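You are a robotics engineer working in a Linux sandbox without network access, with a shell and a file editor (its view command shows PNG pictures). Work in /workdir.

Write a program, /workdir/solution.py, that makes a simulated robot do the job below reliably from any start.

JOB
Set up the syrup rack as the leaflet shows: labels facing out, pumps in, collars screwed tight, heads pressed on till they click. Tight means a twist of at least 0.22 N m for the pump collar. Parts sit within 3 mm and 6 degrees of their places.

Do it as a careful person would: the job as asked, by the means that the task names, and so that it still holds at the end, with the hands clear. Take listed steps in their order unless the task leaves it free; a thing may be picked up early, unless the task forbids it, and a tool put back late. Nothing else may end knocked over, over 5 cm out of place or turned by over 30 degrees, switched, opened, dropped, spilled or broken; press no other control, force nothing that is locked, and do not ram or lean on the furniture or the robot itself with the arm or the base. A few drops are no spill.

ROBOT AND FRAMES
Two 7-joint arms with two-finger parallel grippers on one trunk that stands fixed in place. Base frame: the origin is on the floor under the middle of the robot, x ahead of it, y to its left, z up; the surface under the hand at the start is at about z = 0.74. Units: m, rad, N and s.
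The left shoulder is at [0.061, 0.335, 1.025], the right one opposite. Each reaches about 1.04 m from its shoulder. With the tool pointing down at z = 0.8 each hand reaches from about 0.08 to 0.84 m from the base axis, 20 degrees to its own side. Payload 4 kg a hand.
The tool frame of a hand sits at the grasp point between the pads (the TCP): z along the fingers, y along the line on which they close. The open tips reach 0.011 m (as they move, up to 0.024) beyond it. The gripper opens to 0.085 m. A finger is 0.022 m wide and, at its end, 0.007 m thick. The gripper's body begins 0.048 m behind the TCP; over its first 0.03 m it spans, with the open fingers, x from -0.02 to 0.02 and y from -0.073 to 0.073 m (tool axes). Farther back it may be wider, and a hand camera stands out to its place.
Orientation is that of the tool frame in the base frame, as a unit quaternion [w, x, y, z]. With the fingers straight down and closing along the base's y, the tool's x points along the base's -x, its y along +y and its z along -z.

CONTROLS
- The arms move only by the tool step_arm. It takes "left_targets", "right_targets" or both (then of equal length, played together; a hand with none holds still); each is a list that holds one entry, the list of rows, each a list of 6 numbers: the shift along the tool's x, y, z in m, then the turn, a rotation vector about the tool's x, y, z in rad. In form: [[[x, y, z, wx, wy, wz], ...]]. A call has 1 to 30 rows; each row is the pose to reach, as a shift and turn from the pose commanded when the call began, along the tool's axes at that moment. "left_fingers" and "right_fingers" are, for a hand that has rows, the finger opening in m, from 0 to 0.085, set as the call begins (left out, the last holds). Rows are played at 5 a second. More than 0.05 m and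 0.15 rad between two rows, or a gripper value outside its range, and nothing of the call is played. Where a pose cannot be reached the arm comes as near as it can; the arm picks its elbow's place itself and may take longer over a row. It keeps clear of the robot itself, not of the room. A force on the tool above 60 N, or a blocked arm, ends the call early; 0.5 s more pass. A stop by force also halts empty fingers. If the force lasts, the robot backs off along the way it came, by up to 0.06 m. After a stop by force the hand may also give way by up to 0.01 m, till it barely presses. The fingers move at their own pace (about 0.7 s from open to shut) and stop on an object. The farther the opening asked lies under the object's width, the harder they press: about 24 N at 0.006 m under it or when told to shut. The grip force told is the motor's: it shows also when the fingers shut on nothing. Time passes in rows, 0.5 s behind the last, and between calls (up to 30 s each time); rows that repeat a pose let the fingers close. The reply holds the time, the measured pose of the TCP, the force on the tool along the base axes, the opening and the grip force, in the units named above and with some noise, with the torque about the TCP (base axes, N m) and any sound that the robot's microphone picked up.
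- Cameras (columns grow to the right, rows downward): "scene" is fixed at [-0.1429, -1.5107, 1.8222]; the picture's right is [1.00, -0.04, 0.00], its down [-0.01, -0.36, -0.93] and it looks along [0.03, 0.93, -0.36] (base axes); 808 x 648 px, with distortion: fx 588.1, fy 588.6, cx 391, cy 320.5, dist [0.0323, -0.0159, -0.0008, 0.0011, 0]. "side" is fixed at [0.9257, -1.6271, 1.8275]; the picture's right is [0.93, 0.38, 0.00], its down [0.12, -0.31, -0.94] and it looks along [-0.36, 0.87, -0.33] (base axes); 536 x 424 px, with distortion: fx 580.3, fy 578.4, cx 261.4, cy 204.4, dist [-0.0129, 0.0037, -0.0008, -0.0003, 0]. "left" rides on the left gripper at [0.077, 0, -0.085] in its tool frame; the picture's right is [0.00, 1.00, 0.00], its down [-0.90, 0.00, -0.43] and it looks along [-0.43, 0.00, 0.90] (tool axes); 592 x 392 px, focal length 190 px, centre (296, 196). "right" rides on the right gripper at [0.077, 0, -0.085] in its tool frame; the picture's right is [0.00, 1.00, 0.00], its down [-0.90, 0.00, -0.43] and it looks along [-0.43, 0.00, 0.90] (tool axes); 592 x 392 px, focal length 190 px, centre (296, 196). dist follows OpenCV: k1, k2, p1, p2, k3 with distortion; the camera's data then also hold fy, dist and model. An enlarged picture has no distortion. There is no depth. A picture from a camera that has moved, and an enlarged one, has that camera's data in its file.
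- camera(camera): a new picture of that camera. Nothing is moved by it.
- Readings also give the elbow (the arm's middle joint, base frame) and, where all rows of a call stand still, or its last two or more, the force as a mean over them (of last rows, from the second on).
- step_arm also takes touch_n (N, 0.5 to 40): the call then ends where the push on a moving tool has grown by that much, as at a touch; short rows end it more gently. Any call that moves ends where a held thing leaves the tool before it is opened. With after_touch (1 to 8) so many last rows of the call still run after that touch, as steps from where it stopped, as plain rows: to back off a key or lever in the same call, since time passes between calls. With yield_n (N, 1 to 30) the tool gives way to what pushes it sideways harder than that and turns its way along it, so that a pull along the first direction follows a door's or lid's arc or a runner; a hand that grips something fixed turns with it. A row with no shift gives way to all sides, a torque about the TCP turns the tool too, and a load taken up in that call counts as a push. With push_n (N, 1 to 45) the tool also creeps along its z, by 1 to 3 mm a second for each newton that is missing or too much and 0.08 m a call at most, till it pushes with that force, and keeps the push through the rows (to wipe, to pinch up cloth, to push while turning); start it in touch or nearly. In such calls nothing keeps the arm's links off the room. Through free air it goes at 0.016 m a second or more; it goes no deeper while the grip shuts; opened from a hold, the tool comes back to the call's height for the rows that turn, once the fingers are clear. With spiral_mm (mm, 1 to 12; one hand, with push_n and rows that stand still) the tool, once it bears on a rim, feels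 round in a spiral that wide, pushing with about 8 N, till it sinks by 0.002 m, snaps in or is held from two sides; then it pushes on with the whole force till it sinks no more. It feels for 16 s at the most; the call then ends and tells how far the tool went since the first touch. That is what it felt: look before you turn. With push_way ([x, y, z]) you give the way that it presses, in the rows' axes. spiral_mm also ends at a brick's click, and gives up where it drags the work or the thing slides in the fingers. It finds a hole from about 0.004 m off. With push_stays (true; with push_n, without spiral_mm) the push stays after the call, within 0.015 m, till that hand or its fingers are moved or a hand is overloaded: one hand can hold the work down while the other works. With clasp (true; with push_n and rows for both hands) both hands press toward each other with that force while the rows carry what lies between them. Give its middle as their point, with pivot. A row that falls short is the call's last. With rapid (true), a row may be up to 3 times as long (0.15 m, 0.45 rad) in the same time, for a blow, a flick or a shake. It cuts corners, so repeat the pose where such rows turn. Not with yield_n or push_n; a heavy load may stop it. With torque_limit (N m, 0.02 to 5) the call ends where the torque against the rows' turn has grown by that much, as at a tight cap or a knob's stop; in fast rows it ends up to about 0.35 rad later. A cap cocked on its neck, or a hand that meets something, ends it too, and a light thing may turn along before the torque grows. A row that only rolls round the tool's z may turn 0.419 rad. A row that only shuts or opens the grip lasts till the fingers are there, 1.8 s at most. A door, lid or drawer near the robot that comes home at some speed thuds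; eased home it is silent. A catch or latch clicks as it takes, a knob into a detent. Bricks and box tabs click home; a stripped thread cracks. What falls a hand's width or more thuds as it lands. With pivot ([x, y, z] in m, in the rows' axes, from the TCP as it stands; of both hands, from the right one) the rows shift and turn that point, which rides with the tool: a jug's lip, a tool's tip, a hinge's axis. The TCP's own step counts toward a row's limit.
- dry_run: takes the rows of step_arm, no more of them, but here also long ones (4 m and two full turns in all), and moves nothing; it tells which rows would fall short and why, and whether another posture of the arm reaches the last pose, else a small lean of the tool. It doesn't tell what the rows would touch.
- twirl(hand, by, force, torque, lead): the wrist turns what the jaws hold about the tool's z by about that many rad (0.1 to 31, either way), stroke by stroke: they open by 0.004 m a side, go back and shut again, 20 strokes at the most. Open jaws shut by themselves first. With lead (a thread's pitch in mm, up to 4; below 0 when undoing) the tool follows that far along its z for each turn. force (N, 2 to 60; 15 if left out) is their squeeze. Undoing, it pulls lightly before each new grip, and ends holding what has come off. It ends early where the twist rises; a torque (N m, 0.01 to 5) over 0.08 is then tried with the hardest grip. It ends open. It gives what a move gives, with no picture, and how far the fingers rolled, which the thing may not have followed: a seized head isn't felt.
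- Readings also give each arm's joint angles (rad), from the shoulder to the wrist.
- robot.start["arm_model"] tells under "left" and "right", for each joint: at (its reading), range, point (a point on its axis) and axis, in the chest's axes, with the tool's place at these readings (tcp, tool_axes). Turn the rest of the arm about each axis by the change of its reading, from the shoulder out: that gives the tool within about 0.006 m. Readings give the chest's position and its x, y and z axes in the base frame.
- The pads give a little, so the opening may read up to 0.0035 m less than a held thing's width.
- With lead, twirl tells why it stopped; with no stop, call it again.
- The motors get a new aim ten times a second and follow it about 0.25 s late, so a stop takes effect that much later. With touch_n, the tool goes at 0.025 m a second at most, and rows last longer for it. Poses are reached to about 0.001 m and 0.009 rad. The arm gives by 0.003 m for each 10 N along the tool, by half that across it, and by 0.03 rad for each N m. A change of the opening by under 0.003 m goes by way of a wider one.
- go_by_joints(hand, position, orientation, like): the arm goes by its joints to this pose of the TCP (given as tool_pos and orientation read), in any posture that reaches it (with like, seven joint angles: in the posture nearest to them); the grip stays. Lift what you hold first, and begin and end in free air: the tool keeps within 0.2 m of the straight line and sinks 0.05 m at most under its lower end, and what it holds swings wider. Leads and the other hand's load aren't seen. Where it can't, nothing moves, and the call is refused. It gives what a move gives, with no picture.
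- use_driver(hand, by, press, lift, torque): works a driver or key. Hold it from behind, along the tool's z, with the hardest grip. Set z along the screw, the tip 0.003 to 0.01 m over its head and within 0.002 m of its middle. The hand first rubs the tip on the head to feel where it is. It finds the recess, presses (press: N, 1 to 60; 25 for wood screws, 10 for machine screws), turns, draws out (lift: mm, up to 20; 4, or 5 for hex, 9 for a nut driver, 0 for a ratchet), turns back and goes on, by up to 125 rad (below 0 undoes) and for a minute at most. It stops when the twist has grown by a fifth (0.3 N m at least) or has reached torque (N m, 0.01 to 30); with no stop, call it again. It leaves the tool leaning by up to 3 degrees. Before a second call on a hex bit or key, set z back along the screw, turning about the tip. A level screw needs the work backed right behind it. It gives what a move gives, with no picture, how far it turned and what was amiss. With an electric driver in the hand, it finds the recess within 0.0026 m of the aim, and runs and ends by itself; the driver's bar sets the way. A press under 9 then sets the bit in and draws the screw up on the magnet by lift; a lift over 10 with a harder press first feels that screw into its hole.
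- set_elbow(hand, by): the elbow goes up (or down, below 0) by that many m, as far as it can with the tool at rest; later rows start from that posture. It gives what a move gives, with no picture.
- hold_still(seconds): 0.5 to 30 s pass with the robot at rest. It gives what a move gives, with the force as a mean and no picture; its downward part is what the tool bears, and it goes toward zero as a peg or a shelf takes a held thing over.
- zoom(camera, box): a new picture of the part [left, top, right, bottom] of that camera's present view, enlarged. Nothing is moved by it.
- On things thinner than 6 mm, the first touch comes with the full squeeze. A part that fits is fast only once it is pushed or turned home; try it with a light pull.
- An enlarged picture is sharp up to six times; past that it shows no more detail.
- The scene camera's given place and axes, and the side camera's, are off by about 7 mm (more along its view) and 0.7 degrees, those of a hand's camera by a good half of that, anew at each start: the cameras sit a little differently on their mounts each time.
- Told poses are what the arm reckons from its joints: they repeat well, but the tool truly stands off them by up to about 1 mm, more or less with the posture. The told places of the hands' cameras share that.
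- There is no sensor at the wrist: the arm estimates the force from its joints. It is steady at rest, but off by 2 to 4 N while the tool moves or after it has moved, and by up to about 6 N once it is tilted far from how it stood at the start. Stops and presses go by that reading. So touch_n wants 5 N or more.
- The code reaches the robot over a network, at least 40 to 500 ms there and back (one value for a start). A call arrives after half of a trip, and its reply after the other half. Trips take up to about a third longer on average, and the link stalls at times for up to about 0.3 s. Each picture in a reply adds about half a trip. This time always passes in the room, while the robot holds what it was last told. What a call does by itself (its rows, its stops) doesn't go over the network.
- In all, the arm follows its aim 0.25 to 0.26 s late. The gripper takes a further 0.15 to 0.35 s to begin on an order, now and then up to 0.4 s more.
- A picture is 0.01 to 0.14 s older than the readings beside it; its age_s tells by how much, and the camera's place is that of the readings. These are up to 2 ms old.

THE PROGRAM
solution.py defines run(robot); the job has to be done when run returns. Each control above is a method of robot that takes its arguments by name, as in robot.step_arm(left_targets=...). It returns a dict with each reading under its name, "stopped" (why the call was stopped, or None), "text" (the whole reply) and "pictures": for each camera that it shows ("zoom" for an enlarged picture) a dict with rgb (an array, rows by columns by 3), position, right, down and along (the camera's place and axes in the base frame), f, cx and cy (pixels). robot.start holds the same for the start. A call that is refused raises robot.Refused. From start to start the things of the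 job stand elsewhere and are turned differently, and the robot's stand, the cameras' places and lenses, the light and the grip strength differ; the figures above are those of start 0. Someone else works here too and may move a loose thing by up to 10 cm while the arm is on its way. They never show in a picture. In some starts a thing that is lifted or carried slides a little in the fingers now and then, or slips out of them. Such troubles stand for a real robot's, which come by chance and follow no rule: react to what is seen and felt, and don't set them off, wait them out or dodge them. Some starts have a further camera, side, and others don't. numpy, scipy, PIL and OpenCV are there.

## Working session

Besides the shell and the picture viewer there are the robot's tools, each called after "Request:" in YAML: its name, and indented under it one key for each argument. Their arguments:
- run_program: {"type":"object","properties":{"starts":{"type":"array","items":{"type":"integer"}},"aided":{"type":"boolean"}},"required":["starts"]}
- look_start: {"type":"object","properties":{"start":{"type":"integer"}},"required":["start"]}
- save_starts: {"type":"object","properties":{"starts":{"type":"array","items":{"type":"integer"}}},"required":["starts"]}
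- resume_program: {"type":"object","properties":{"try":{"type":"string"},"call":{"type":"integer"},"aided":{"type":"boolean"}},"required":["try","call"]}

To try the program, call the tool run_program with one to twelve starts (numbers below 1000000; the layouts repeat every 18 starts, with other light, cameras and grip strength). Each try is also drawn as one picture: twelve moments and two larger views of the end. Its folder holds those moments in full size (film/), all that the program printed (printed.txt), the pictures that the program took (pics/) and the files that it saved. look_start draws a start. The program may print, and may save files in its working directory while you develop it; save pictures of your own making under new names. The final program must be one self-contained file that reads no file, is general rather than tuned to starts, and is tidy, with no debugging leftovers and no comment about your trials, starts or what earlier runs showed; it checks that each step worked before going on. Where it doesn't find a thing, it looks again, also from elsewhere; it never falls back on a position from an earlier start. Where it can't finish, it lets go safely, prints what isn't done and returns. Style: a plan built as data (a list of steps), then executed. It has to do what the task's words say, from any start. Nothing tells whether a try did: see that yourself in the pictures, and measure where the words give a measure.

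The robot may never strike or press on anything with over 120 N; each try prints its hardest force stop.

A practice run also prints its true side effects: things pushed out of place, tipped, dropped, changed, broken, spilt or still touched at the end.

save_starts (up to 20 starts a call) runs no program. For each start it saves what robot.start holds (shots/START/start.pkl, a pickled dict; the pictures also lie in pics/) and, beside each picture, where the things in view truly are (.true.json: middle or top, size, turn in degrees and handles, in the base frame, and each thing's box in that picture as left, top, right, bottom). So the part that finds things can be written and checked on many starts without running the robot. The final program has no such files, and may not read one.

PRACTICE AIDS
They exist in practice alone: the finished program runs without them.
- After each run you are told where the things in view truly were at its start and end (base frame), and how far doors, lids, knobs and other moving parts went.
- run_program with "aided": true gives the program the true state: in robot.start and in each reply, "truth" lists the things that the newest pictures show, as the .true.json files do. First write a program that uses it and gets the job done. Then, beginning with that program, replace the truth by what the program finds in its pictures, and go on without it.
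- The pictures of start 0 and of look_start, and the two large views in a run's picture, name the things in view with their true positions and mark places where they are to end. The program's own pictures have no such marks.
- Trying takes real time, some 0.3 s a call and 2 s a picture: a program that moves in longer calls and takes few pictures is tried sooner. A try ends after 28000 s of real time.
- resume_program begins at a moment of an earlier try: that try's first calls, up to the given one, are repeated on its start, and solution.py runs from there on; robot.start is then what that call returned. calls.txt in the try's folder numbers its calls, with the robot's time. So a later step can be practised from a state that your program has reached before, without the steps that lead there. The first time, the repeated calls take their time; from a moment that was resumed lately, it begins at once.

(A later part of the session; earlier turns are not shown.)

```bash
cd /workdir; cat src/60_scene.py src/70_hands.py
```

```text
# ---------------------------------------------------------------------------- the table

FIXTURES = {"rack": (RACK, 0.6), "stand": (STAND, 0.33), "holder": (HOLDER, 0.4)}
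ON_TABLE = np.array([0.003, 0.003, 0, 0, 0, 0.04])
FREE_STANDING, PART_COUNT = ("bottle", "collar", "head"), 4


class Scene:
    """What is known about the things on the table."""

    def __init__(self):
        self.fixtures, self.zones, self.parts = {}, [], []
        self.seated = {}            # part for each kind and pocket
        self.overviews, self.ground = [], []
        self.last_seen = None       # place of the part that went missing last
        self.upset = set()          # kinds whose missing parts may lie any way up

    def screens(self, *without):
        return [thing for thing in [*self.fixtures.values(), *self.parts] if thing not in without]

    def obstacles(self, *without):
        return self.screens(*without) + self.zones

    def loose(self, kind, flavour=None):
        return [part for part in self.parts if part.kind is kind and part not in self.seated.values()
                and (flavour is None or part.flavour == flavour)]

    def lacks(self, kind):
        return sum(part.kind is kind for part in self.parts) < PART_COUNT

    def missing(self):
        """Kind and flavour of each sort of part that is not all accounted for."""
        known = {(part.kind, part.flavour) for part in self.parts if part.flavour}
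        return [(kind, flavour) for kind in filter(self.lacks, KINDS.values())
                for flavour in (HUES if kind.colour == "flavour" else [None]) if (kind, flavour) not in known]

    def complete(self):
        return not self.missing()

    def forget(self, part):
        self.last_seen, self.overviews = part.position, []
        self.upset.add(part.kind)
        self.parts = [other for other in self.parts if other is not part]
        self.seated = {key: other for key, other in self.seated.items() if other is not part}

    def take_in(self, arm):
        """Adds what the arm's camera shows of the things not yet known."""
        view = arm.look()
        for part in self.astray(arm, view):
            self.forget(part)
        for name in FIXTURES:
            if name not in self.fixtures and (name == "rack" or "rack" in self.fixtures):
                self.find_fixture(arm, view, name)
        for kind in map(KINDS.get, FREE_STANDING if "rack" in self.fixtures else ()):
            if kind.shape is BOTTLE or "stand" in self.fixtures and kind not in self.upset:
                self.find_standing(arm, view, kind)
        for bottle in self.loose(KINDS["bottle"]):
            if bottle.posture == STANDING and not label_known(bottle) and in_sight(view, bottle.middle[None])[0]:
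                self.read_label(arm, bottle)
        self.overviews = [view, *self.overviews[:5]]

    def traces(self):
        """Kind, flavour and place of each patch in the newest overview that may be a missing part."""
        view, things = self.overviews[0], self.obstacles()
        return [(kind, flavour, place_of(view, mask, things)) for kind, flavour in self.missing() if kind in self.upset
                for mask in patches(view, kind, flavour, things)[:3]]

    def share_in_sight(self, points, eye):
        return 1 - np.any([behind(thing.shape, thing.frame, eye, points, 0.004) for thing in self.obstacles()], 0).mean()

    def astray(self, arm, view):
        """The free-standing parts that the view should show where they were last seen, and does not."""
        def shown(part, view):
            return fit(part.shape, part.frame, [view], ON_TABLE, screens=self.screens(part), reach=0.008)[1] > 0.45

        return [part for name in FREE_STANDING for part in self.loose(KINDS[name])
                if length(part.middle - view.eye) < 0.5
                and in_sight(view, apply(part.frame, part.shape.filling[:40]), self.screens(part)).mean() > 0.9
                and not shown(part, view) and not shown(part, arm.look(part.middle, part.shape.radius + 0.015))]

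    def find_fixture(self, arm, view, name):
        shape, least = FIXTURES[name]
        for guess in likely_places(view, shape, least, self.screens(), np.radians(np.arange(-12, 13, 3)))[:3]:
            close = arm.look(apply(guess, shape.loops[0].mean(0)), 0.8 * shape.radius)
            frame, match = fit(shape, guess, [close], ON_TABLE * 0.7, screens=self.screens(), reach=0.006)
            whole = in_sight(close, apply(frame, trace(shape.loops, 0.01)[0]), self.screens()).mean() > 0.8
            if whole and match > 0.5 + 0.3 * least and self.furnish(name, frame, close):
                self.fixtures[name] = Thing(shape, frame)
                self.ground += list(apply(frame, shape.corners))
                return

    def furnish(self, name, frame, view):
        """Adds what stands in or by a fixture; tells whether the view bears the fixture out."""
        if name == "rack":
            self.fixtures["leaflet"] = Thing(LEAFLET, frame @ LEAFLET_ON_RACK)
            self.zones.append(Thing(BACKDROP, frame))
        elif name == "stand":
            self.parts += [Thing(STEM, frame @ pose(hole), KINDS["stem"]) for hole in STAND_HOLES]
            self.zones.append(Thing(NEIGHBOURS, frame))
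        else:
            tags = [Thing(TAG, place, KINDS["tag"], flavour_of(*colours_of(view, TAG_EDGE, place, self.screens())[:2]))
                    for place in (frame @ upright(0, y, TAG_FOOT) for y in HOLDER_YS)]
            if {tag.flavour for tag in tags} != set(HUES):
                return False
            self.parts += tags
        return True

    def find_standing(self, arm, view, kind):
        for guess in likely_places(view, kind.shape, 0.45, self.screens()) if self.lacks(kind) else []:
            free = clearance(guess, np.array([[0, 0, 0.012, 0.001]]), self.obstacles()) > 0.005
            if not (self.lacks(kind) and free and recognise(view, kind, guess, self.screens())):
                continue
            close = arm.look(apply(guess, kind.shape.middle), kind.shape.radius + 0.015)
            frame, match = measure_standing(close, kind, guess[:3, 3], self.screens())
            part = recognise(close, kind, frame, self.screens())
            if part and match > 0.62:
                self.add(part)

    def add(self, part):
        if part.flavour:
            for stale in self.loose(part.kind, part.flavour):
                self.forget(stale)
        if part.shape is BOTTLE:
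            part.label_votes = np.zeros(4)
        self.parts.append(part)
        self.ground.append(part.position)

    def read_label(self, arm, bottle):
        """Looks at a bottle's sides and turns its frame so that the likeliest label side is its front."""
        view, screens = arm.look(bottle.middle, 0.085), self.screens(bottle)
        frame, match = fit(BOTTLE, bottle.frame, [view], ON_TABLE, screens=screens, reach=0.008)
        if match < 0.5:
            return False
        sides = [frame @ upright(0, 0, 0, k * np.pi / 2) for k in range(4)]
        bottle.label_votes += [{True: 1, None: 0, False: -1}[shows_label(view, side, screens)] for side in sides]
        front = bottle.label_votes.argmax()
        bottle.frame, bottle.label_votes = sides[front], np.roll(bottle.label_votes, -front)
        return True

    def label_in_front(self, arm, bottle):
        return shows_label(arm.look(bottle.middle, 0.085), bottle.frame, self.screens(bottle))

    def sides_in_doubt(self, bottle, eye):
        """How many of the sides that may bear the label an eye would see well, up to as many as are needed."""
        doubtful = np.flatnonzero(bottle.label_votes == bottle.label_votes.max())
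        count = 0.0
        for side in (bottle.frame @ upright(0, 0, 0, k * np.pi / 2) for k in doubtful):
            slant, corners = label_slant(side, eye), apply(side, LABEL[::29, ::16].reshape(-1, 3))
            if slant > 0.26 and not any(behind(thing.shape, thing.frame, eye, corners, 0.004).any()
                                        for thing in self.screens(bottle)):
                count += min(slant / 0.4, 1)
        return min(count, max(len(doubtful) - 1, 1))

    def bare_spots(self, part):
        """Places between the known things where the pictures show bare table, the roomiest first."""
        spots = TABLE_GRID[::10, ::10].reshape(-1, 3).astype(float)
        spots = spots[Delaunay(np.array(self.ground)[:, :2]).find_simplex(spots[:, :2]) >= 0]
        room = clearance(pose(spots), np.array([[0, 0, 0.004, 0.001]]), self.obstacles(part), 0.09)
        radius = length(part.shape.corners[:, :2]).max() + 0.008
        chosen = []
        for spot in spots[np.argsort(-room)[:(room > radius).sum()]]:
            if all(length(spot - other) > 0.05 for other in chosen) and (
                    length(spot - part.position) < 0.02 or any(looks_bare(view, spot, radius) for view in self.overviews)):
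                chosen.append(spot)
        return np.reshape(chosen[:24], (-1, 3))


def label_known(bottle):
    votes = bottle.label_votes
    return votes[0] >= 0 and votes[0] > votes[1:].max()


# ---------------------------------------------------------------------------- moving, looking, carrying

SLIDE = 0.013        # a part may have slid this far down in the fingers unseen
LOOKOUT_Z = TABLE_Z + 0.34
LOOKOUTS = [(-0.04, 0.36), (-0.33, 0.26), (-0.33, -0.14), (0.03, -0.29), (-0.2, -0.3), (-0.14, 0.04), (0.08, 0.3),
            (-0.2, 0.46), (-0.42, 0.06), (0.1, -0.26)]      # from the rack


@dataclass
class Load:
    """A part in the fingers: its pose in the tool frame, where it was taken from and where it is bound."""
    arm: Arm
    part: Thing
    held: np.ndarray
    origin: np.ndarray
    target: np.ndarray


def unless_stopped(stop):
    if stop:
        raise Setback(stop)


class Handler:
    """Moves the hands clear of the things, looks for parts, takes them and sets them down."""

    def __init__(self, robot):
        self.rig, self.scene, self.load = Rig(robot), Scene(), None
        self.lookouts = cycle(LOOKOUTS)

    def obstacles(self):
        return self.scene.obstacles(self.load and self.load.part)

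    def balls(self, arm, gap=None):
        """The hand with its load."""
        balls = gripper_balls(min(gap or arm.gap, OPEN))
        if self.load and self.load.arm is arm:
            balls = np.r_[balls, part_balls(self.load.part.shape, self.load.held)]
        return balls

    def way_to(self, arm, goal, gap=None):
        stops = route(arm, arm.aim, goal, self.balls(arm), self.balls(arm, gap), self.obstacles())
        return stops if stops and np.isfinite(rehearse(arm, [[arm.aim, *stops]], self.obstacles())[0]) else None

    def move(self, arm, goal, gap=None):
        stops = self.way_to(arm, goal, gap)
        if stops is None:
            self.untangle(arm)
            stops = self.way_to(arm, goal, gap)
        if stops is None:
            raise Setback(f"no free way for the {arm.name} hand")
        stop = arm.go(*stops, speed=0.8 if self.load else 1.0, rest=1, fingers=gap)
        self.check_load()
        unless_stopped(stop)

    def travel(self, arm, goal, gap=None):
        self.park(self.rig.other(arm))
        self.move(arm, goal, gap)

    def park(self, arm):
        if length(arm.aim[:3, 3] - arm.home[:3, 3]) > 0.03:
            self.move(arm, arm.home)

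    def untangle(self, arm):
        """Lifts the hand and takes it home by the joints, which brings the elbow back up."""
        if arm.aim[2, 3] < LOOKOUT_Z - 0.01:
            arm.go(*(within_reach(arm, shifted(arm.aim, UP * up))
                     for up in np.linspace(0, LOOKOUT_Z - arm.aim[2, 3], 4)[1:]))
        arm.go_by_joints(arm.home)

    def get_bearings(self):
        """Brings both cameras over the table, calibrates them and surveys the things."""
        for arm in sorted(self.rig.arms, key=lambda arm: arm.side * arm.aim[1, 3]):
            goal = pose([0.58, 0.2 * arm.side, LOOKOUT_Z], leaning(0.0, 0.49))
            if not arm.go_by_joints(goal):
                arm.go_by_joints(arm.home)
                arm.go(goal, rest=1)
        for arm in self.rig.arms:
            picture = arm.picture()
            arm.mount = calibrate_mount([self.rig.robot.start["pictures"][arm.name], picture])[0]
            arm.gains = grey_gains(View(picture, arm.mount, arm.gap))
        for arm in reversed(self.rig.arms):
            self.scene.take_in(arm)
        self.search(self.scene.complete)

    def look_down_on(self, place):
        arm = self.rig.arms[int(place[1] < 0)]
        bearing = np.arctan2(*(place - arm.shoulder[:2])[::-1])
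        tools = pose([*place, LOOKOUT_Z], leaning(0.7 * bearing, np.radians([28, 36, 15, 45, 0, 55])))
        tool = tools[np.argmin(np.minimum(strain(arm, tools), [40, 40, 40, 40, 40, 10]) + 0.4 * np.arange(6))]
        self.travel(arm, within_reach(arm, tool), OPEN)
        return arm

    def search(self, found, near=None):
        """Looks from one place after another until what is wanted has been found."""
        examined = []
        for count in range(len(LOOKOUTS) + 1):
            if found():
                return
            rack = self.scene.fixtures.get("rack")
            middle = rack.position[:2] if rack else TABLE_GRID.mean((0, 1))[:2]
            place = near[:2] - [0.09, 0] if count == 0 and near is not None else middle + next(self.lookouts)
            with suppress(Setback):
                self.scene.take_in(self.look_down_on(np.maximum(place, [0.32, -1])))
                for kind, flavour, point in self.scene.traces():
                    if (kind, flavour) in self.scene.missing() and sum(length(point - other) < 0.04 for other in examined) < 2:
                        examined.append(point)
                        self.examine(kind, flavour, point)

    def find_missing(self):
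        """Looks for whatever has gone missing since the last such search."""
        if self.scene.last_seen is not None:
            self.search(self.scene.complete, self.scene.last_seen)
        self.scene.last_seen = None

    def go_round(self, point, worth, count):
        """Brings a camera to one place after another that shows a point, the most worthwhile first; yields its arm."""
        eyes = []
        for _ in range(count):
            options = [(cost - worth(eye, eyes), arm, tool, eye) for arm in self.rig.arms
                       for tool, cost in zip(*vantages(arm, point, self.obstacles()))
                       for eye in [apply(tool, CAMERA[:3, 3])] if all(length(eye - other) > 0.05 for other in eyes)]
            if not options:
                return
            _, arm, tool, eye = min(options, key=lambda option: option[0])
            eyes.append(eye)
            self.travel(arm, tool, OPEN)
            yield arm

    def examine(self, kind, flavour, point):
        """Looks from several sides at what may be a fallen part."""
        scene, views, masks, around = self.scene, [], [], point + ring(0.7 * kind.shape.radius, 0, 8)

        def worth(eye, eyes):
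            return 5 * scene.share_in_sight(around, eye) + sum(10 * min(length(eye - last), 0.2) for last in eyes[-1:])

        for arm in self.go_round(point, worth, 4):
            view = arm.look(point, kind.shape.radius + 0.03)
            found = patches(view, kind, flavour, scene.obstacles())
            if not found:
                return
            views, masks = [*views[-1:], view], [*masks[-1:], found[0]]
            frame = measure_fallen(views, masks, kind, scene.obstacles()) if len(views) > 1 else None
            if frame is not None:
                scene.add(Thing(kind.shape, frame, kind, flavour))
                return

    def find_label(self, bottle):
        """Goes round a bottle until it is known which side bears the label."""
        views = self.go_round(bottle.middle, lambda eye, _: 4 * self.scene.sides_in_doubt(bottle, eye), 6)
        while not label_known(bottle):
            arm = next(views, None)
            if arm is None or not self.scene.read_label(arm, bottle):
                self.lose(bottle)

    def lose(self, part, why="is not where it was seen"):
        self.scene.forget(part)
        raise Setback(f"the {part.kind.name} {why}")

    def remeasure(self, arm, thing, point, span, spread=ON_TABLE, tilts=(0.0,)):
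        """Measures a thing anew with this arm's camera; tells whether it is there."""
        view, screens, kind = arm.look(point, span), self.scene.screens(thing), thing.kind
        if kind and kind.round and thing.posture != LYING:
            spread = spread * [1, 1, 1, 1, 1, 0]

        def settled(frame):
            for share in (1.0, 0.8, 0.8):
                before, (frame, match) = frame, fit(thing.shape, frame, [view], share * spread, pose(point), screens,
                                                    2.7 * share * spread[0])
                if match > 0.8 and length(turn_of((frame @ inverse(before))[:3, :3])) < 0.015:
                    break
            return frame, match

        frame, match = max((settled(thing.frame @ pose(np.zeros(3), turn([0, tilt, 0]))) for tilt in tilts),
                           key=lambda found: found[1])
        there = match > (kind.match if kind else 0.5) and (thing.shape is not STEM or recognise(view, kind, frame, screens))
        if there:
            thing.frame = frame
        return bool(there)

    def check_load(self):
        """Keeps track of the load. One that drops right over its origin or target is looked for there first."""
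        load = self.load
        if load:
            part = load.part
            part.frame = load.arm.tool @ load.held
            if load.arm.gap < part.kind.width * 0.6:
                self.load = None
                below = [frame for frame in (load.origin, load.target) if length((frame - part.frame)[:2, 3]) < 0.008]
                if not below:
                    self.lose(part, "slipped out of the fingers")
                part.frame = below[0]
                raise Setback(f"the {part.kind.name} slipped straight down")

    def measure_load(self):
        """Looks whether the part has slid or swung in the fingers; only a far better fit is taken for that."""
        load = self.load
        grip, shape = load.part.grip, load.part.shape
        view = load.arm.look(grip, 0.045)
        basis, guess = pose(grip, view.tool[:3, :3]), view.tool @ load.held
        slight, gross = np.array([[0.0007, 0.0004, 0.0007, 0, 0.008, 0], [0.004, 0.0004, 0.004, 0, 0.1, 0]])
        unmoved = fit(shape, guess, [view], slight, basis, reach=0.002)[1]
        if unmoved < 0.7:
            moved = fit(shape, guess, [view], gross, basis, reach=0.014)[0]
            moved, match = fit(shape, moved, [view], 2 * slight, basis)
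            if match > max(unmoved + 0.2, 0.82):
                load.held, load.part.frame = inverse(view.tool) @ moved, moved

    def approach(self, leg, gap):
        """Brings the hand just over a part, as seen from there; returns the tool pose that meets the part."""
        arm, part, axis = leg.arm, leg.part, leg.part.frame[:3, 2]
        self.travel(arm, shifted(part.frame @ leg.hold, UP * HOVER), opening(part.kind))
        tilts = (0.0, -TAG_PLAY, TAG_PLAY) if part.shape is TAG and tilt_of(part.frame) < 0.1 else (0.0,)
        if not self.remeasure(arm, part, part.grip, 0.055, tilts=tilts):
            self.lose(part)
        if length(part.frame[:3, 2] - axis) > 0.2:
            raise Setback(f"the {part.kind.name} is askew")
        for other in self.scene.astray(arm, arm.look()):
            self.lose(other)
        goal = part.frame @ leg.hold
        unless_stopped(arm.go(arm.exact(shifted(goal, UP * 0.03)), speed=0.3, fingers=gap))
        return goal

    def grip(self, leg):
        arm, part = leg.arm, leg.part
        short = arm.feel_down(self.approach(leg, None), 12)
        if short > 0.003:
            self.lose(part, "is blocked")
        if self.rig.reply["stopped"]:
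            arm.go(shifted(arm.aim, UP * 0.001))
        arm.set_fingers(0.0)
        if abs(arm.gap - part.kind.width) > 0.004:
            self.lose(part, "was not gripped")

    def take(self, leg):
        arm, part, kind = leg.arm, leg.part, leg.part.kind
        self.grip(leg)
        self.remeasure(arm, part, part.grip, 0.045, ON_TABLE * [0.4, 0.4, 0, 0, 0, 0.8])
        self.load = Load(arm, part, inverse(arm.tool) @ part.frame, part.frame, leg.target)
        stop = arm.go(shifted(arm.aim, UP * kind.lift), speed=0.4, rest=1)
        self.check_load()
        unless_stopped(stop)

    def lower(self, goal):
        """Lowers the load until it bears; tells how far above the tool pose given that was."""
        short = self.load.arm.feel_down(goal, 8, beyond=0.005)
        self.check_load()
        return short

    def let_go(self, arm, gap):
        self.load = None
        arm.set_fingers(gap)
        arm.go(within_reach(arm, shifted(arm.aim, UP * HOVER)), speed=0.6, rest=1)

    def set_down(self, target):
        arm, part = self.load.arm, self.load.part
        self.travel(arm, shifted(target @ inverse(self.load.held), UP * part.kind.lift))
        self.measure_load()
        goal = target @ inverse(self.load.held)
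        arm.settle(shifted(goal, UP * (part.kind.lift - 0.003)))
        if self.lower(goal) > SLIDE:
            arm.go(shifted(goal, UP * part.kind.lift), speed=0.4)
            raise Setback(f"something is under the {part.kind.name}")
        part.frame = target
        self.let_go(arm, opening(part.kind))

    def stage(self, leg):
        self.take(leg)
        self.set_down(leg.target)

    def drag(self, leg):
        arm, part, shift = leg.arm, leg.part, leg.target[:3, 3] - leg.part.position
        arm.feel_down(self.approach(leg, 0.0), 6, beyond=0.008)
        pressed = shifted(arm.aim, -UP * 0.001)
        arm.go(pressed, shifted(pressed, shift), speed=0.1, touch_n=20)
        part.frame = shifted(part.frame, (arm.aim - pressed)[:3, 3] * [1, 1, 0])
        self.let_go(arm, None)

    def raise_up(self, leg):
        arm, bottle, edge = leg.arm, leg.part, np.array([BOTTLE_HALF, 0, 0])
        planned = bottle.frame
        self.grip(leg)
        target, to_go = bottle.frame @ inverse(planned) @ leg.target, np.linspace(0.9, 0, 10)
        frames = target @ pose(edge, turn(np.outer(to_go, [0, tilt_of(bottle.frame), 0]))) @ pose(-edge)
        drawn = (bottle.position - apply(target, edge)) * [1, 1, 0]
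        frames = shifted(frames, np.outer(np.clip(2.5 * to_go - 1.25, 0, 1), drawn))
        first, last = lean_of(leg.hold), lean_of(leg.last_hold)
        self.load = Load(arm, bottle, inverse(leg.last_hold), target, target)
        arm.go(*frames @ grasp(bottle.kind, 0.0 if first > 0 else np.pi, last + (first - last) * to_go), speed=0.4, touch_n=30)
        self.check_load()
        self.put_aside(right_here=target[2, 3] < TABLE_Z + 0.004)

    def put_aside(self, right_here=False):
        """Lowers the load onto bare table just as it hangs; it then has to be found anew."""
        arm, part = self.load.arm, self.load.part
        for spot in [] if right_here else sorted(self.scene.bare_spots(part)[:10], key=lambda spot: length(spot - part.middle)):
            over = within_reach(arm, shifted(arm.aim, (spot - part.middle) * [1, 1, 0] + UP * 0.02))
            if self.way_to(arm, over):
                self.move(arm, over)
                break
        self.lower(shifted(arm.aim, UP * (TABLE_Z - apply(part.frame, part.shape.corners)[:, 2].min())))
        self.scene.forget(part)
        self.let_go(arm, opening(part.kind) + 0.006)

    def recover(self):
        """Frees the hands after a setback: a part that is still held goes back, or else onto bare table."""
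        for remedy in (self.check_load, lambda: self.set_down(self.load.origin), self.put_aside, lambda: self.put_aside(True)):
            with suppress(Setback):
                if self.load:
                    remedy()
        for arm in self.rig.arms:
            if clearance(arm.tool, gripper_balls(arm.gap), self.obstacles()) < 0.01:
                self.let_go(arm, arm.gap + 0.008 if arm.reading("grasp_force") > 5 else None)
```

```bash
cd /workdir; cat src/80_job.py src/45_fallen.py
```

```text
# ---------------------------------------------------------------------------- the job

FLAVOURS = ("caramel", "banana", "cherry", "mint")      # as the leaflet shows them, from the left
THREAD_PITCH, THREAD_TURNS, TIGHT = 0.003, 2.05, 0.22
SNAP_TRAVEL = 0.005


@dataclass(frozen=True)
class Step:
    """One part to be brought to its seat: an offset in the rack, or in the part of that pocket it goes onto."""
    part: str
    pocket: int
    onto: str
    offset: tuple
    flavour: str = None
    finish: str = None

    def __str__(self):
        return f"{self.part} of the {FLAVOURS[self.pocket]} syrup"


PLAN = [
    *(Step("bottle", i, "rack", (0, y, POCKET_FLOOR), FLAVOURS[i]) for i, y in enumerate(POCKET_YS)),
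    *(Step("stem", i, "bottle", (0, 0, NECK_TOP)) for i in range(PART_COUNT)),
    *(Step("collar", i, "stem", (0, 0, -0.0065), finish="screw_tight") for i in range(PART_COUNT)),
    *(Step("head", i, "stem", (0, 0, STEM_TOP - 0.005), finish="press_home") for i in range(PART_COUNT)),
    *(Step("tag", i, "rack", (SLOT_X, y, SLOT_FLOOR), FLAVOURS[i]) for i, y in enumerate(POCKET_YS)),
]


class Fitter(Handler):
    """Carries out the steps of the plan."""

    def base(self, step):
        return self.scene.fixtures.get("rack") if step.onto == "rack" else self.scene.seated.get((step.onto, step.pocket))

    def seat(self, step):
        base = self.base(step)
        under = base.frame if base else self.seat(next(s for s in PLAN if (s.part, s.pocket) == (step.onto, step.pocket)))
        return pose(apply(under, step.offset), self.scene.fixtures["rack"].frame[:3, :3])

    @contextmanager
    def attempt(self, step):
        try:
            yield
        except Setback as setback:
            print(f"{step}: {setback}")
            self.recover()

    def make_room(self, step):
        """Moves out beforehand any part for the step that the bottles in the rack would shut in."""
        kind, scene = KINDS[step.part], self.scene
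        later = [*scene.fixtures.values(), *scene.zones, *(Thing(BOTTLE, self.seat(s)) for s in PLAN if s.part == "bottle")]
        for _ in range(6):
            with self.attempt(step):
                self.find_missing()
                shut_in = [part for part in scene.loose(kind) if all(
                    holding_costs(arm, kind, part.frame, *grasps(kind, part.posture, cramped), later).min() == np.inf
                    for cramped in (False, True) for arm in self.rig.arms)]
                leg = self.choose_leg(shut_in, self.seat(step), direct=False)
                if leg is None:
                    return
                getattr(self, leg.act)(leg)

    def carry_out(self, step):
        """Tells whether the step got done."""
        kind, scene = KINDS[step.part], self.scene
        for _ in range(12 if self.base(step) else 0):
            with self.attempt(step):
                if (step.part, step.pocket) not in scene.seated:
                    self.find_missing()
                    self.search(lambda: scene.loose(kind, step.flavour))
                    leg = self.choose_leg(scene.loose(kind, step.flavour), self.seat(step))
                    if leg is None:
                        break
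                    if leg.act != "seat":
                        getattr(self, leg.act)(leg)
                        continue
                    self.take(leg)
                    self.insert(step, leg)
                if step.finish:
                    getattr(self, step.finish)(leg.arm, leg.part)
                in_place = self.confirm(leg.arm, leg.part)
                if in_place or step.finish:
                    return in_place
                self.lose(leg.part, "does not sit in its place")
        return False

    def choose_leg(self, parts, seat, direct=True):
        """The next move of one of the parts toward the seat, fallen ones first; None if none can be got at."""
        for part in parts:
            if part.shape is BOTTLE and part.posture == STANDING:
                self.find_label(part)
        best = None
        for worst_posture in (0.8, 0.1) if parts else ():
            for arm in self.rig.arms:
                if posture_cost(arm.joints) > worst_posture:
                    self.untangle(arm)
            legs = filter(None, [next_leg(self.rig.arms, part, seat, self.scene, direct) for part in parts])
            best = min(legs, key=lambda leg: leg.cost - 15 * (leg.part.posture != STANDING), default=None)
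            if best and best.cost < 9:
                break
        return best

    def drawn_back(self, tool, mouth, margin):
        """The tool pose drawn back, as far as there is room, until the load leaves the mouth of its seat in view."""
        eye, ahead = apply(tool, CAMERA[:3, 3]), unit(tool[:3, 0] * [1, 1, 0])
        rays = apply(tool @ self.load.held, self.load.part.shape.corners) - eye
        hidden = eye + rays * (mouth[2] - eye[2]) / rays[:, 2:]
        tools = shifted(tool, -ahead * np.linspace(0, ((hidden - mouth) @ ahead).max() + margin, 8)[:, None])
        room = clearance(tools, self.balls(self.load.arm), self.obstacles())
        return tools[np.cumprod(room >= min(room[0], 0.004)).sum() - 1]

    def insert(self, step, leg):
        """Sights the seat with the part in hand, and lowers the part onto it."""
        arm, part, kind, base = leg.arm, leg.part, leg.part.kind, self.base(step)
        spin, above = inverse(self.seat(step)) @ leg.target, UP * (kind.depth + ABOVE_SEAT)
        span, spread = (0.13, ON_TABLE * [1, 1, 1, 1, 1, 0.2]) if base.shape is RACK else (0.035, ON_TABLE * 0.8)
        for attempt in range(3):
            mouth = apply(base.frame, [*step.offset[:2], base.shape.corners[:, 2].max()])
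            over = shifted(self.seat(step) @ spin @ inverse(self.load.held), above)
            self.travel(arm, self.drawn_back(over, mouth, 0.018 + 0.015 * attempt))
            self.measure_load()
            if not self.remeasure(arm, base, mouth, span, spread):
                continue
            goal = self.seat(step) @ spin @ inverse(self.load.held)
            if arm.tool[2, 3] < goal[2, 3] + above[2] - 0.004:
                arm.go(shifted(arm.aim, UP * (goal[2, 3] + above[2] - arm.tool[2, 3])), speed=0.4)
            stop = arm.settle(shifted(goal, above - UP * 0.002))
            self.check_load()
            unless_stopped(stop)
            short = self.lower(goal)
            on_rim = abs(short - kind.depth) < 0.0035 and attempt < 2 and not step.finish
            if -0.004 < short < SLIDE and not on_rim:
                part.frame = self.seat(step) @ spin
                self.scene.seated[step.part, step.pocket], self.load = part, None
                return
            arm.go(shifted(goal, above), speed=0.4)
            self.check_load()
        raise Setback(f"the {kind.name} does not go in")

    def confirm(self, arm, part):
        """Lets go and tells, as seen from the front, whether the part sits in its place with any label facing out."""
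        expected, front = part.frame, -self.scene.fixtures["rack"].frame[:3, 0]
        self.let_go(arm, opening(part.kind))
        over = arm.aim
        for back in (0.12, 0.07, 0.16, 0.0) if part.shape is BOTTLE else (0.05, 0.09, 0.0):
            stops = self.way_to(arm, shifted(over, front * back))
            if stops:
                arm.go(*stops, rest=1)
            there = self.remeasure(arm, part, part.grip, 0.05, ON_TABLE * 0.8)
            off = inverse(expected) @ part.frame
            if there and length(off[:3, 3]) < 0.003 and abs(yaw_of(off)) < np.radians(5.5) and (
                    part.shape is not BOTTLE or self.scene.label_in_front(arm, part) is not False):
                return True
            part.frame = expected
        return False

    def screw_tight(self, arm, collar):
        """Turns a collar down stroke by stroke, swinging the leaning hand about its axis, until it holds the twist."""
        kind, things = collar.kind, self.scene.obstacles(collar)
        seat, lean = pose(collar.position), lean_of(arm.aim)
        low, high = HEADINGS[list(sweep(access(arm, seat @ grasp(kind, HEADINGS, lean), opening(kind), things, 0)))]
        loose, turned = kind.width + 0.009, 0.0

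        def swing(to, row, screwing=False):
            begin = np.arctan2(arm.aim[1, 0], arm.aim[0, 0])
            headings = np.linspace(begin, to, int(abs(to - begin) / row) + 2)[1:]
            turns = np.minimum((turned + screwing * (begin - headings)) / (2 * np.pi), THREAD_TURNS)
            return list(shifted(seat @ grasp(kind, headings, lean), -UP * THREAD_PITCH * turns[:, None])), begin - to

        def reach_back(to):
            arm.set_fingers(loose)
            unless_stopped(arm.play(swing(to, 2.8 * ROW_TURN)[0], rapid=True))

        def twist_along(headings):
            readings = []
            for heading in headings:
                rows = swing(heading, ROW_TURN)[0]
                unless_stopped(arm.play(rows + rows[-1:] * 3))
                readings.append((arm.reading("torque")[2], arm.gap))
            return np.transpose(readings)

        def twist_held():
            """The twist at which the pads slide over the ribs, against the same swing with open fingers."""
            headings = (low + high) / 2 + np.radians(np.arange(20, -21, -4.5))
            reach_back(headings[0] + 0.1)
            idle = np.interp(range(len(headings)), range(0, len(headings), 3), twist_along(headings[::3])[0])
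            unless_stopped(arm.play(swing(headings[0], ROW_TURN)[0]))
            arm.set_fingers(0.0)
            twists, gaps = twist_along(headings[1:])
            return np.convolve(twists - idle[1:], [0.5, 0.5], "valid").max() if np.ptp(gaps) > 0.0005 else 0.0

        if length(arm.aim[:3, 3] - collar.grip) > 0.04:
            around = swing(high, np.pi)[0][-1]
            self.travel(arm, shifted(around, UP * HOVER), loose)
            arm.feel_down(around, 12)
        while turned < 2 * np.pi * (THREAD_TURNS + 1.5):
            reach_back(high)
            arm.set_fingers(0.0)
            gap, (rows, stroke) = arm.gap, swing(low, ROW_TURN, screwing=True)
            unless_stopped(arm.play(rows))
            turned += stroke
            slid = abs(arm.gap - gap) > 0.0003 and turned > 2 * np.pi
            if (slid or turned > 2 * np.pi * THREAD_TURNS) and twist_held() >= TIGHT:
                collar.frame = shifted(collar.frame, -UP * THREAD_PITCH * THREAD_TURNS)
                return
        raise Setback("the collar does not come tight")

    def push_down(self, arm, force):
        """Presses down with that force; tells whether something clicked."""
        self.rig.sounds.clear()
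        arm.play([arm.aim] * 8, push_n=force, push_way=(-arm.aim[2, :3]).tolist())
        return any(word in sound for sound in self.rig.sounds for word in ("snap", "click"))

    def press_home(self, arm, head):
        """Presses a head on till it clicks: first in the grip, then with the shut fingers on its top."""
        clicked = any("snap" in sound for sound in self.rig.sounds[-2:])
        if not clicked and abs(arm.gap - head.kind.width) < 0.003:
            clicked = self.push_down(arm, 21)
        if not clicked:
            axes = arm.aim[:3, :3]
            self.let_go(arm, opening(head.kind))
            arm.set_fingers(0.0)
            on_top = pose(apply(head.frame, UP * 0.024) - axes @ [-0.011, 0, finger_tip(0.0)], axes)
            unless_stopped(arm.settle(shifted(on_top, UP * 0.006)))
            arm.go(shifted(arm.aim, -UP * 0.014), speed=0.1, touch_n=8)
            clicked = self.push_down(arm, 26) or self.push_down(arm, 36)
            clicked = clicked or arm.tool[2, 3] < on_top[2, 3] - 0.7 * SNAP_TRAVEL
            arm.go(shifted(on_top, UP * 0.008), speed=0.4)
        if not clicked:
            raise Setback("the head does not click")
        head.frame = shifted(head.frame, -UP * SNAP_TRAVEL)


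def run(robot):
    fitter = Fitter(robot)
    fitter.get_bearings()
    for step in PLAN:
        if step.finish and step.pocket == 0 and "rack" in fitter.scene.fixtures:
            fitter.make_room(step)
    undone = [step for step in PLAN if not fitter.carry_out(step)]
    for arm in fitter.rig.arms:
        with suppress(Setback):
            fitter.park(arm)
    print("Not done: " + ", ".join(map(str, undone)) if undone else "The rack is set up.")


# ---------------------------------------------------------------------------- finding what has fallen

WOODEN, WOOD_HUE, NEAREST = (RACK, HOLDER), (31.5, 5), 0.27
LETTERING = np.stack(np.meshgrid([0.0], np.linspace(-0.016, 0.016, 50), np.linspace(0.025, 0.032, 8)), -1)[:, 0]


def open_ground(view, things):
    """The pixels that show the table or the wood on it, but for what has fallen there."""
    hidden = hand_silhouette(view) | silhouette(view, [thing for thing in things if thing.shape not in WOODEN], 0.003)
    return ~hidden & (length(view.ground - view.eye) < 0.7) & (view.ground[..., 0] > NEAREST)


def patches(view, kind, flavour, things):
    """Masks of the patches of a part's colour that the known things do not explain, the largest first."""
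    (hue, saturation, _), free, scale = tone(view.rgb), open_ground(view, things), view.scale
    if kind.colour in ("black", "white"):
        grey = view.rgb.mean(-1)
        around, weight = (cv2.blur(np.float32(layer), (int(0.13 * scale),) * 2) for layer in (grey * free, free))
        mask = (grey * weight < 0.7 * around if kind.colour == "black" else grey * weight > 1.2 * around) & (saturation < 0.27)
    else:
        mask = has_hue(hue, HUES[flavour or "banana"]) & (saturation > 0.2)
        mask &= ~(has_hue(hue, WOOD_HUE) & silhouette(view, [thing for thing in things if thing.shape in WOODEN], 0.003))
    mask = cv2.morphologyEx(np.uint8(mask & free), cv2.MORPH_OPEN, np.ones((int(0.002 * scale) + 2,) * 2))
    count, labels = cv2.connectedComponents(cv2.dilate(mask, None, iterations=int(0.003 * scale)))
    areas = np.bincount(labels[mask > 0], minlength=count) / (kind.shape.radius * scale) ** 2
    masks = [(labels == label) & (mask > 0) for label in np.argsort(-areas) if areas[label] > 0.05]
    return [mask for mask in masks if length(np.ptp(view.ground[mask], axis=0)) < 4.5 * kind.shape.radius]


def centre_of(mask):
    return np.argwhere(mask).mean(0)[::-1]


def place_of(view, mask, things):
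    """Roughly where a patch lies: just over what its ray meets first."""
    points = view.hit(centre_of(mask), TABLE_Z + np.arange(0.06, 0.01, -0.005)[:, None])
    return points[max(np.cumprod(clearance(pose(points), np.array([[0, 0, 0, 0.007]]), things) > 0).sum() - 1, 0)]


def meeting_point(views, pixels):
    across = [np.eye(3) - np.outer(ray, ray) for ray in (unit(view.ray(pixel)) for view, pixel in zip(views, pixels))]
    return np.linalg.solve(sum(across), sum(part @ view.eye for part, view in zip(across, views)))


def cover(shape, frames, views, masks, free):
    """Moves each pose, as far as it is free to, until the shape and the masks cover each other."""
    rays = [unit(view.ray(np.random.default_rng(0).choice(np.argwhere(mask)[:, ::-1], 100))) for view, mask in zip(views, masks)]
    for _ in range(16):
        placed, points, pulls = apply(frames, shape.filling[:150]), [], []
        for view, ray in zip(views, rays):
            nearness = unit(placed - view.eye) @ ray.T
            for point, way in ((placed, ray[nearness.argmax(2)]),
                               (np.take_along_axis(placed, nearness.argmax(1)[..., None], 1), ray)):
                points.append(point)
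                pulls.append(1.8 * np.cross(way, np.cross(way, point - view.eye)))
        points, pulls = np.concatenate(points, 1), np.concatenate(pulls, 1)
        middles = points.mean(1)
        levers = points - middles[:, None]
        spin = np.cross(levers, pulls).sum(1) / np.square(levers).sum((1, 2))[:, None]
        frames = pose(middles + pulls.mean(1) * free[:3], turn(spin * free[3:])) @ pose(-middles) @ frames
    return frames


def lettering_up(view, frame):
    """A tag's pose, turned over if its lettering shows at the other end."""
    face = LETTERING + [0.003 * np.sign(apply(inverse(frame), view.eye)[0]), 0, 0]
    return max(frame, turned_about(frame, apply(frame, TAG.middle), np.pi * frame[:3, 0]),
               key=lambda option: abs(np.diff(sample(view.rgb, view.project(apply(option, face))), axis=0)).sum())


def measure_fallen(views, masks, kind, things):
    """The pose of a part that may lie any way, flat on the table unless it fits far better otherwise; or None."""
    shape, best, record = kind.shape, None, kind.match + 0.55
    middle = meeting_point(views, map(centre_of, masks))
    turns = pose(UP * TABLE_Z, turn(np.radians(np.arange(0, 360, 20))[:, None] * UP))
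    rests = np.concatenate([turns @ resting(shape, down) for down in kind.falls])
    grounds = [open_ground(view, things) for view in views]

    def sunk(frame):
        return max(TABLE_Z - apply(frame, shape.corners)[:, 2].min(), 0)

    def rated(frame, match=0.0):
        drawn = [silhouette(view, [Thing(shape, frame)]) & ground for view, ground in zip(views, grounds)]
        overlap = np.mean([np.count_nonzero(a & b) / np.count_nonzero(a | b) for a, b in zip(drawn, masks)])
        return match + overlap - 0.5 * (match < kind.match) - 50 * max(sunk(frame) - 0.003, 0), frame

    for free in (np.array([1, 1, 0, 0, 0, 1]), np.ones(6)):
        guesses = shifted(rests, (middle - apply(rests, shape.filling.mean(0))) * free[:3])
        field = [rated(frame) for frame in cover(shape, guesses, views, masks, free)]
        for count, reach in ((40, 0.007), (12, 0.005), (4, 0.003)):
            field = [rated(*fit(shape, frame, views, free * [0.5, 0.5, 0.5, 20, 20, 15] * reach, pose(middle), things, reach))
                     for _, frame in sorted(field, key=lambda entry: -entry[0])[:count]]
        score, frame = max(field, key=lambda entry: entry[0])
        if score > record:
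            best, record = shifted(frame, UP * sunk(frame)), score + 0.12
    return lettering_up(views[-1], best) if shape is TAG and best is not None else best
```

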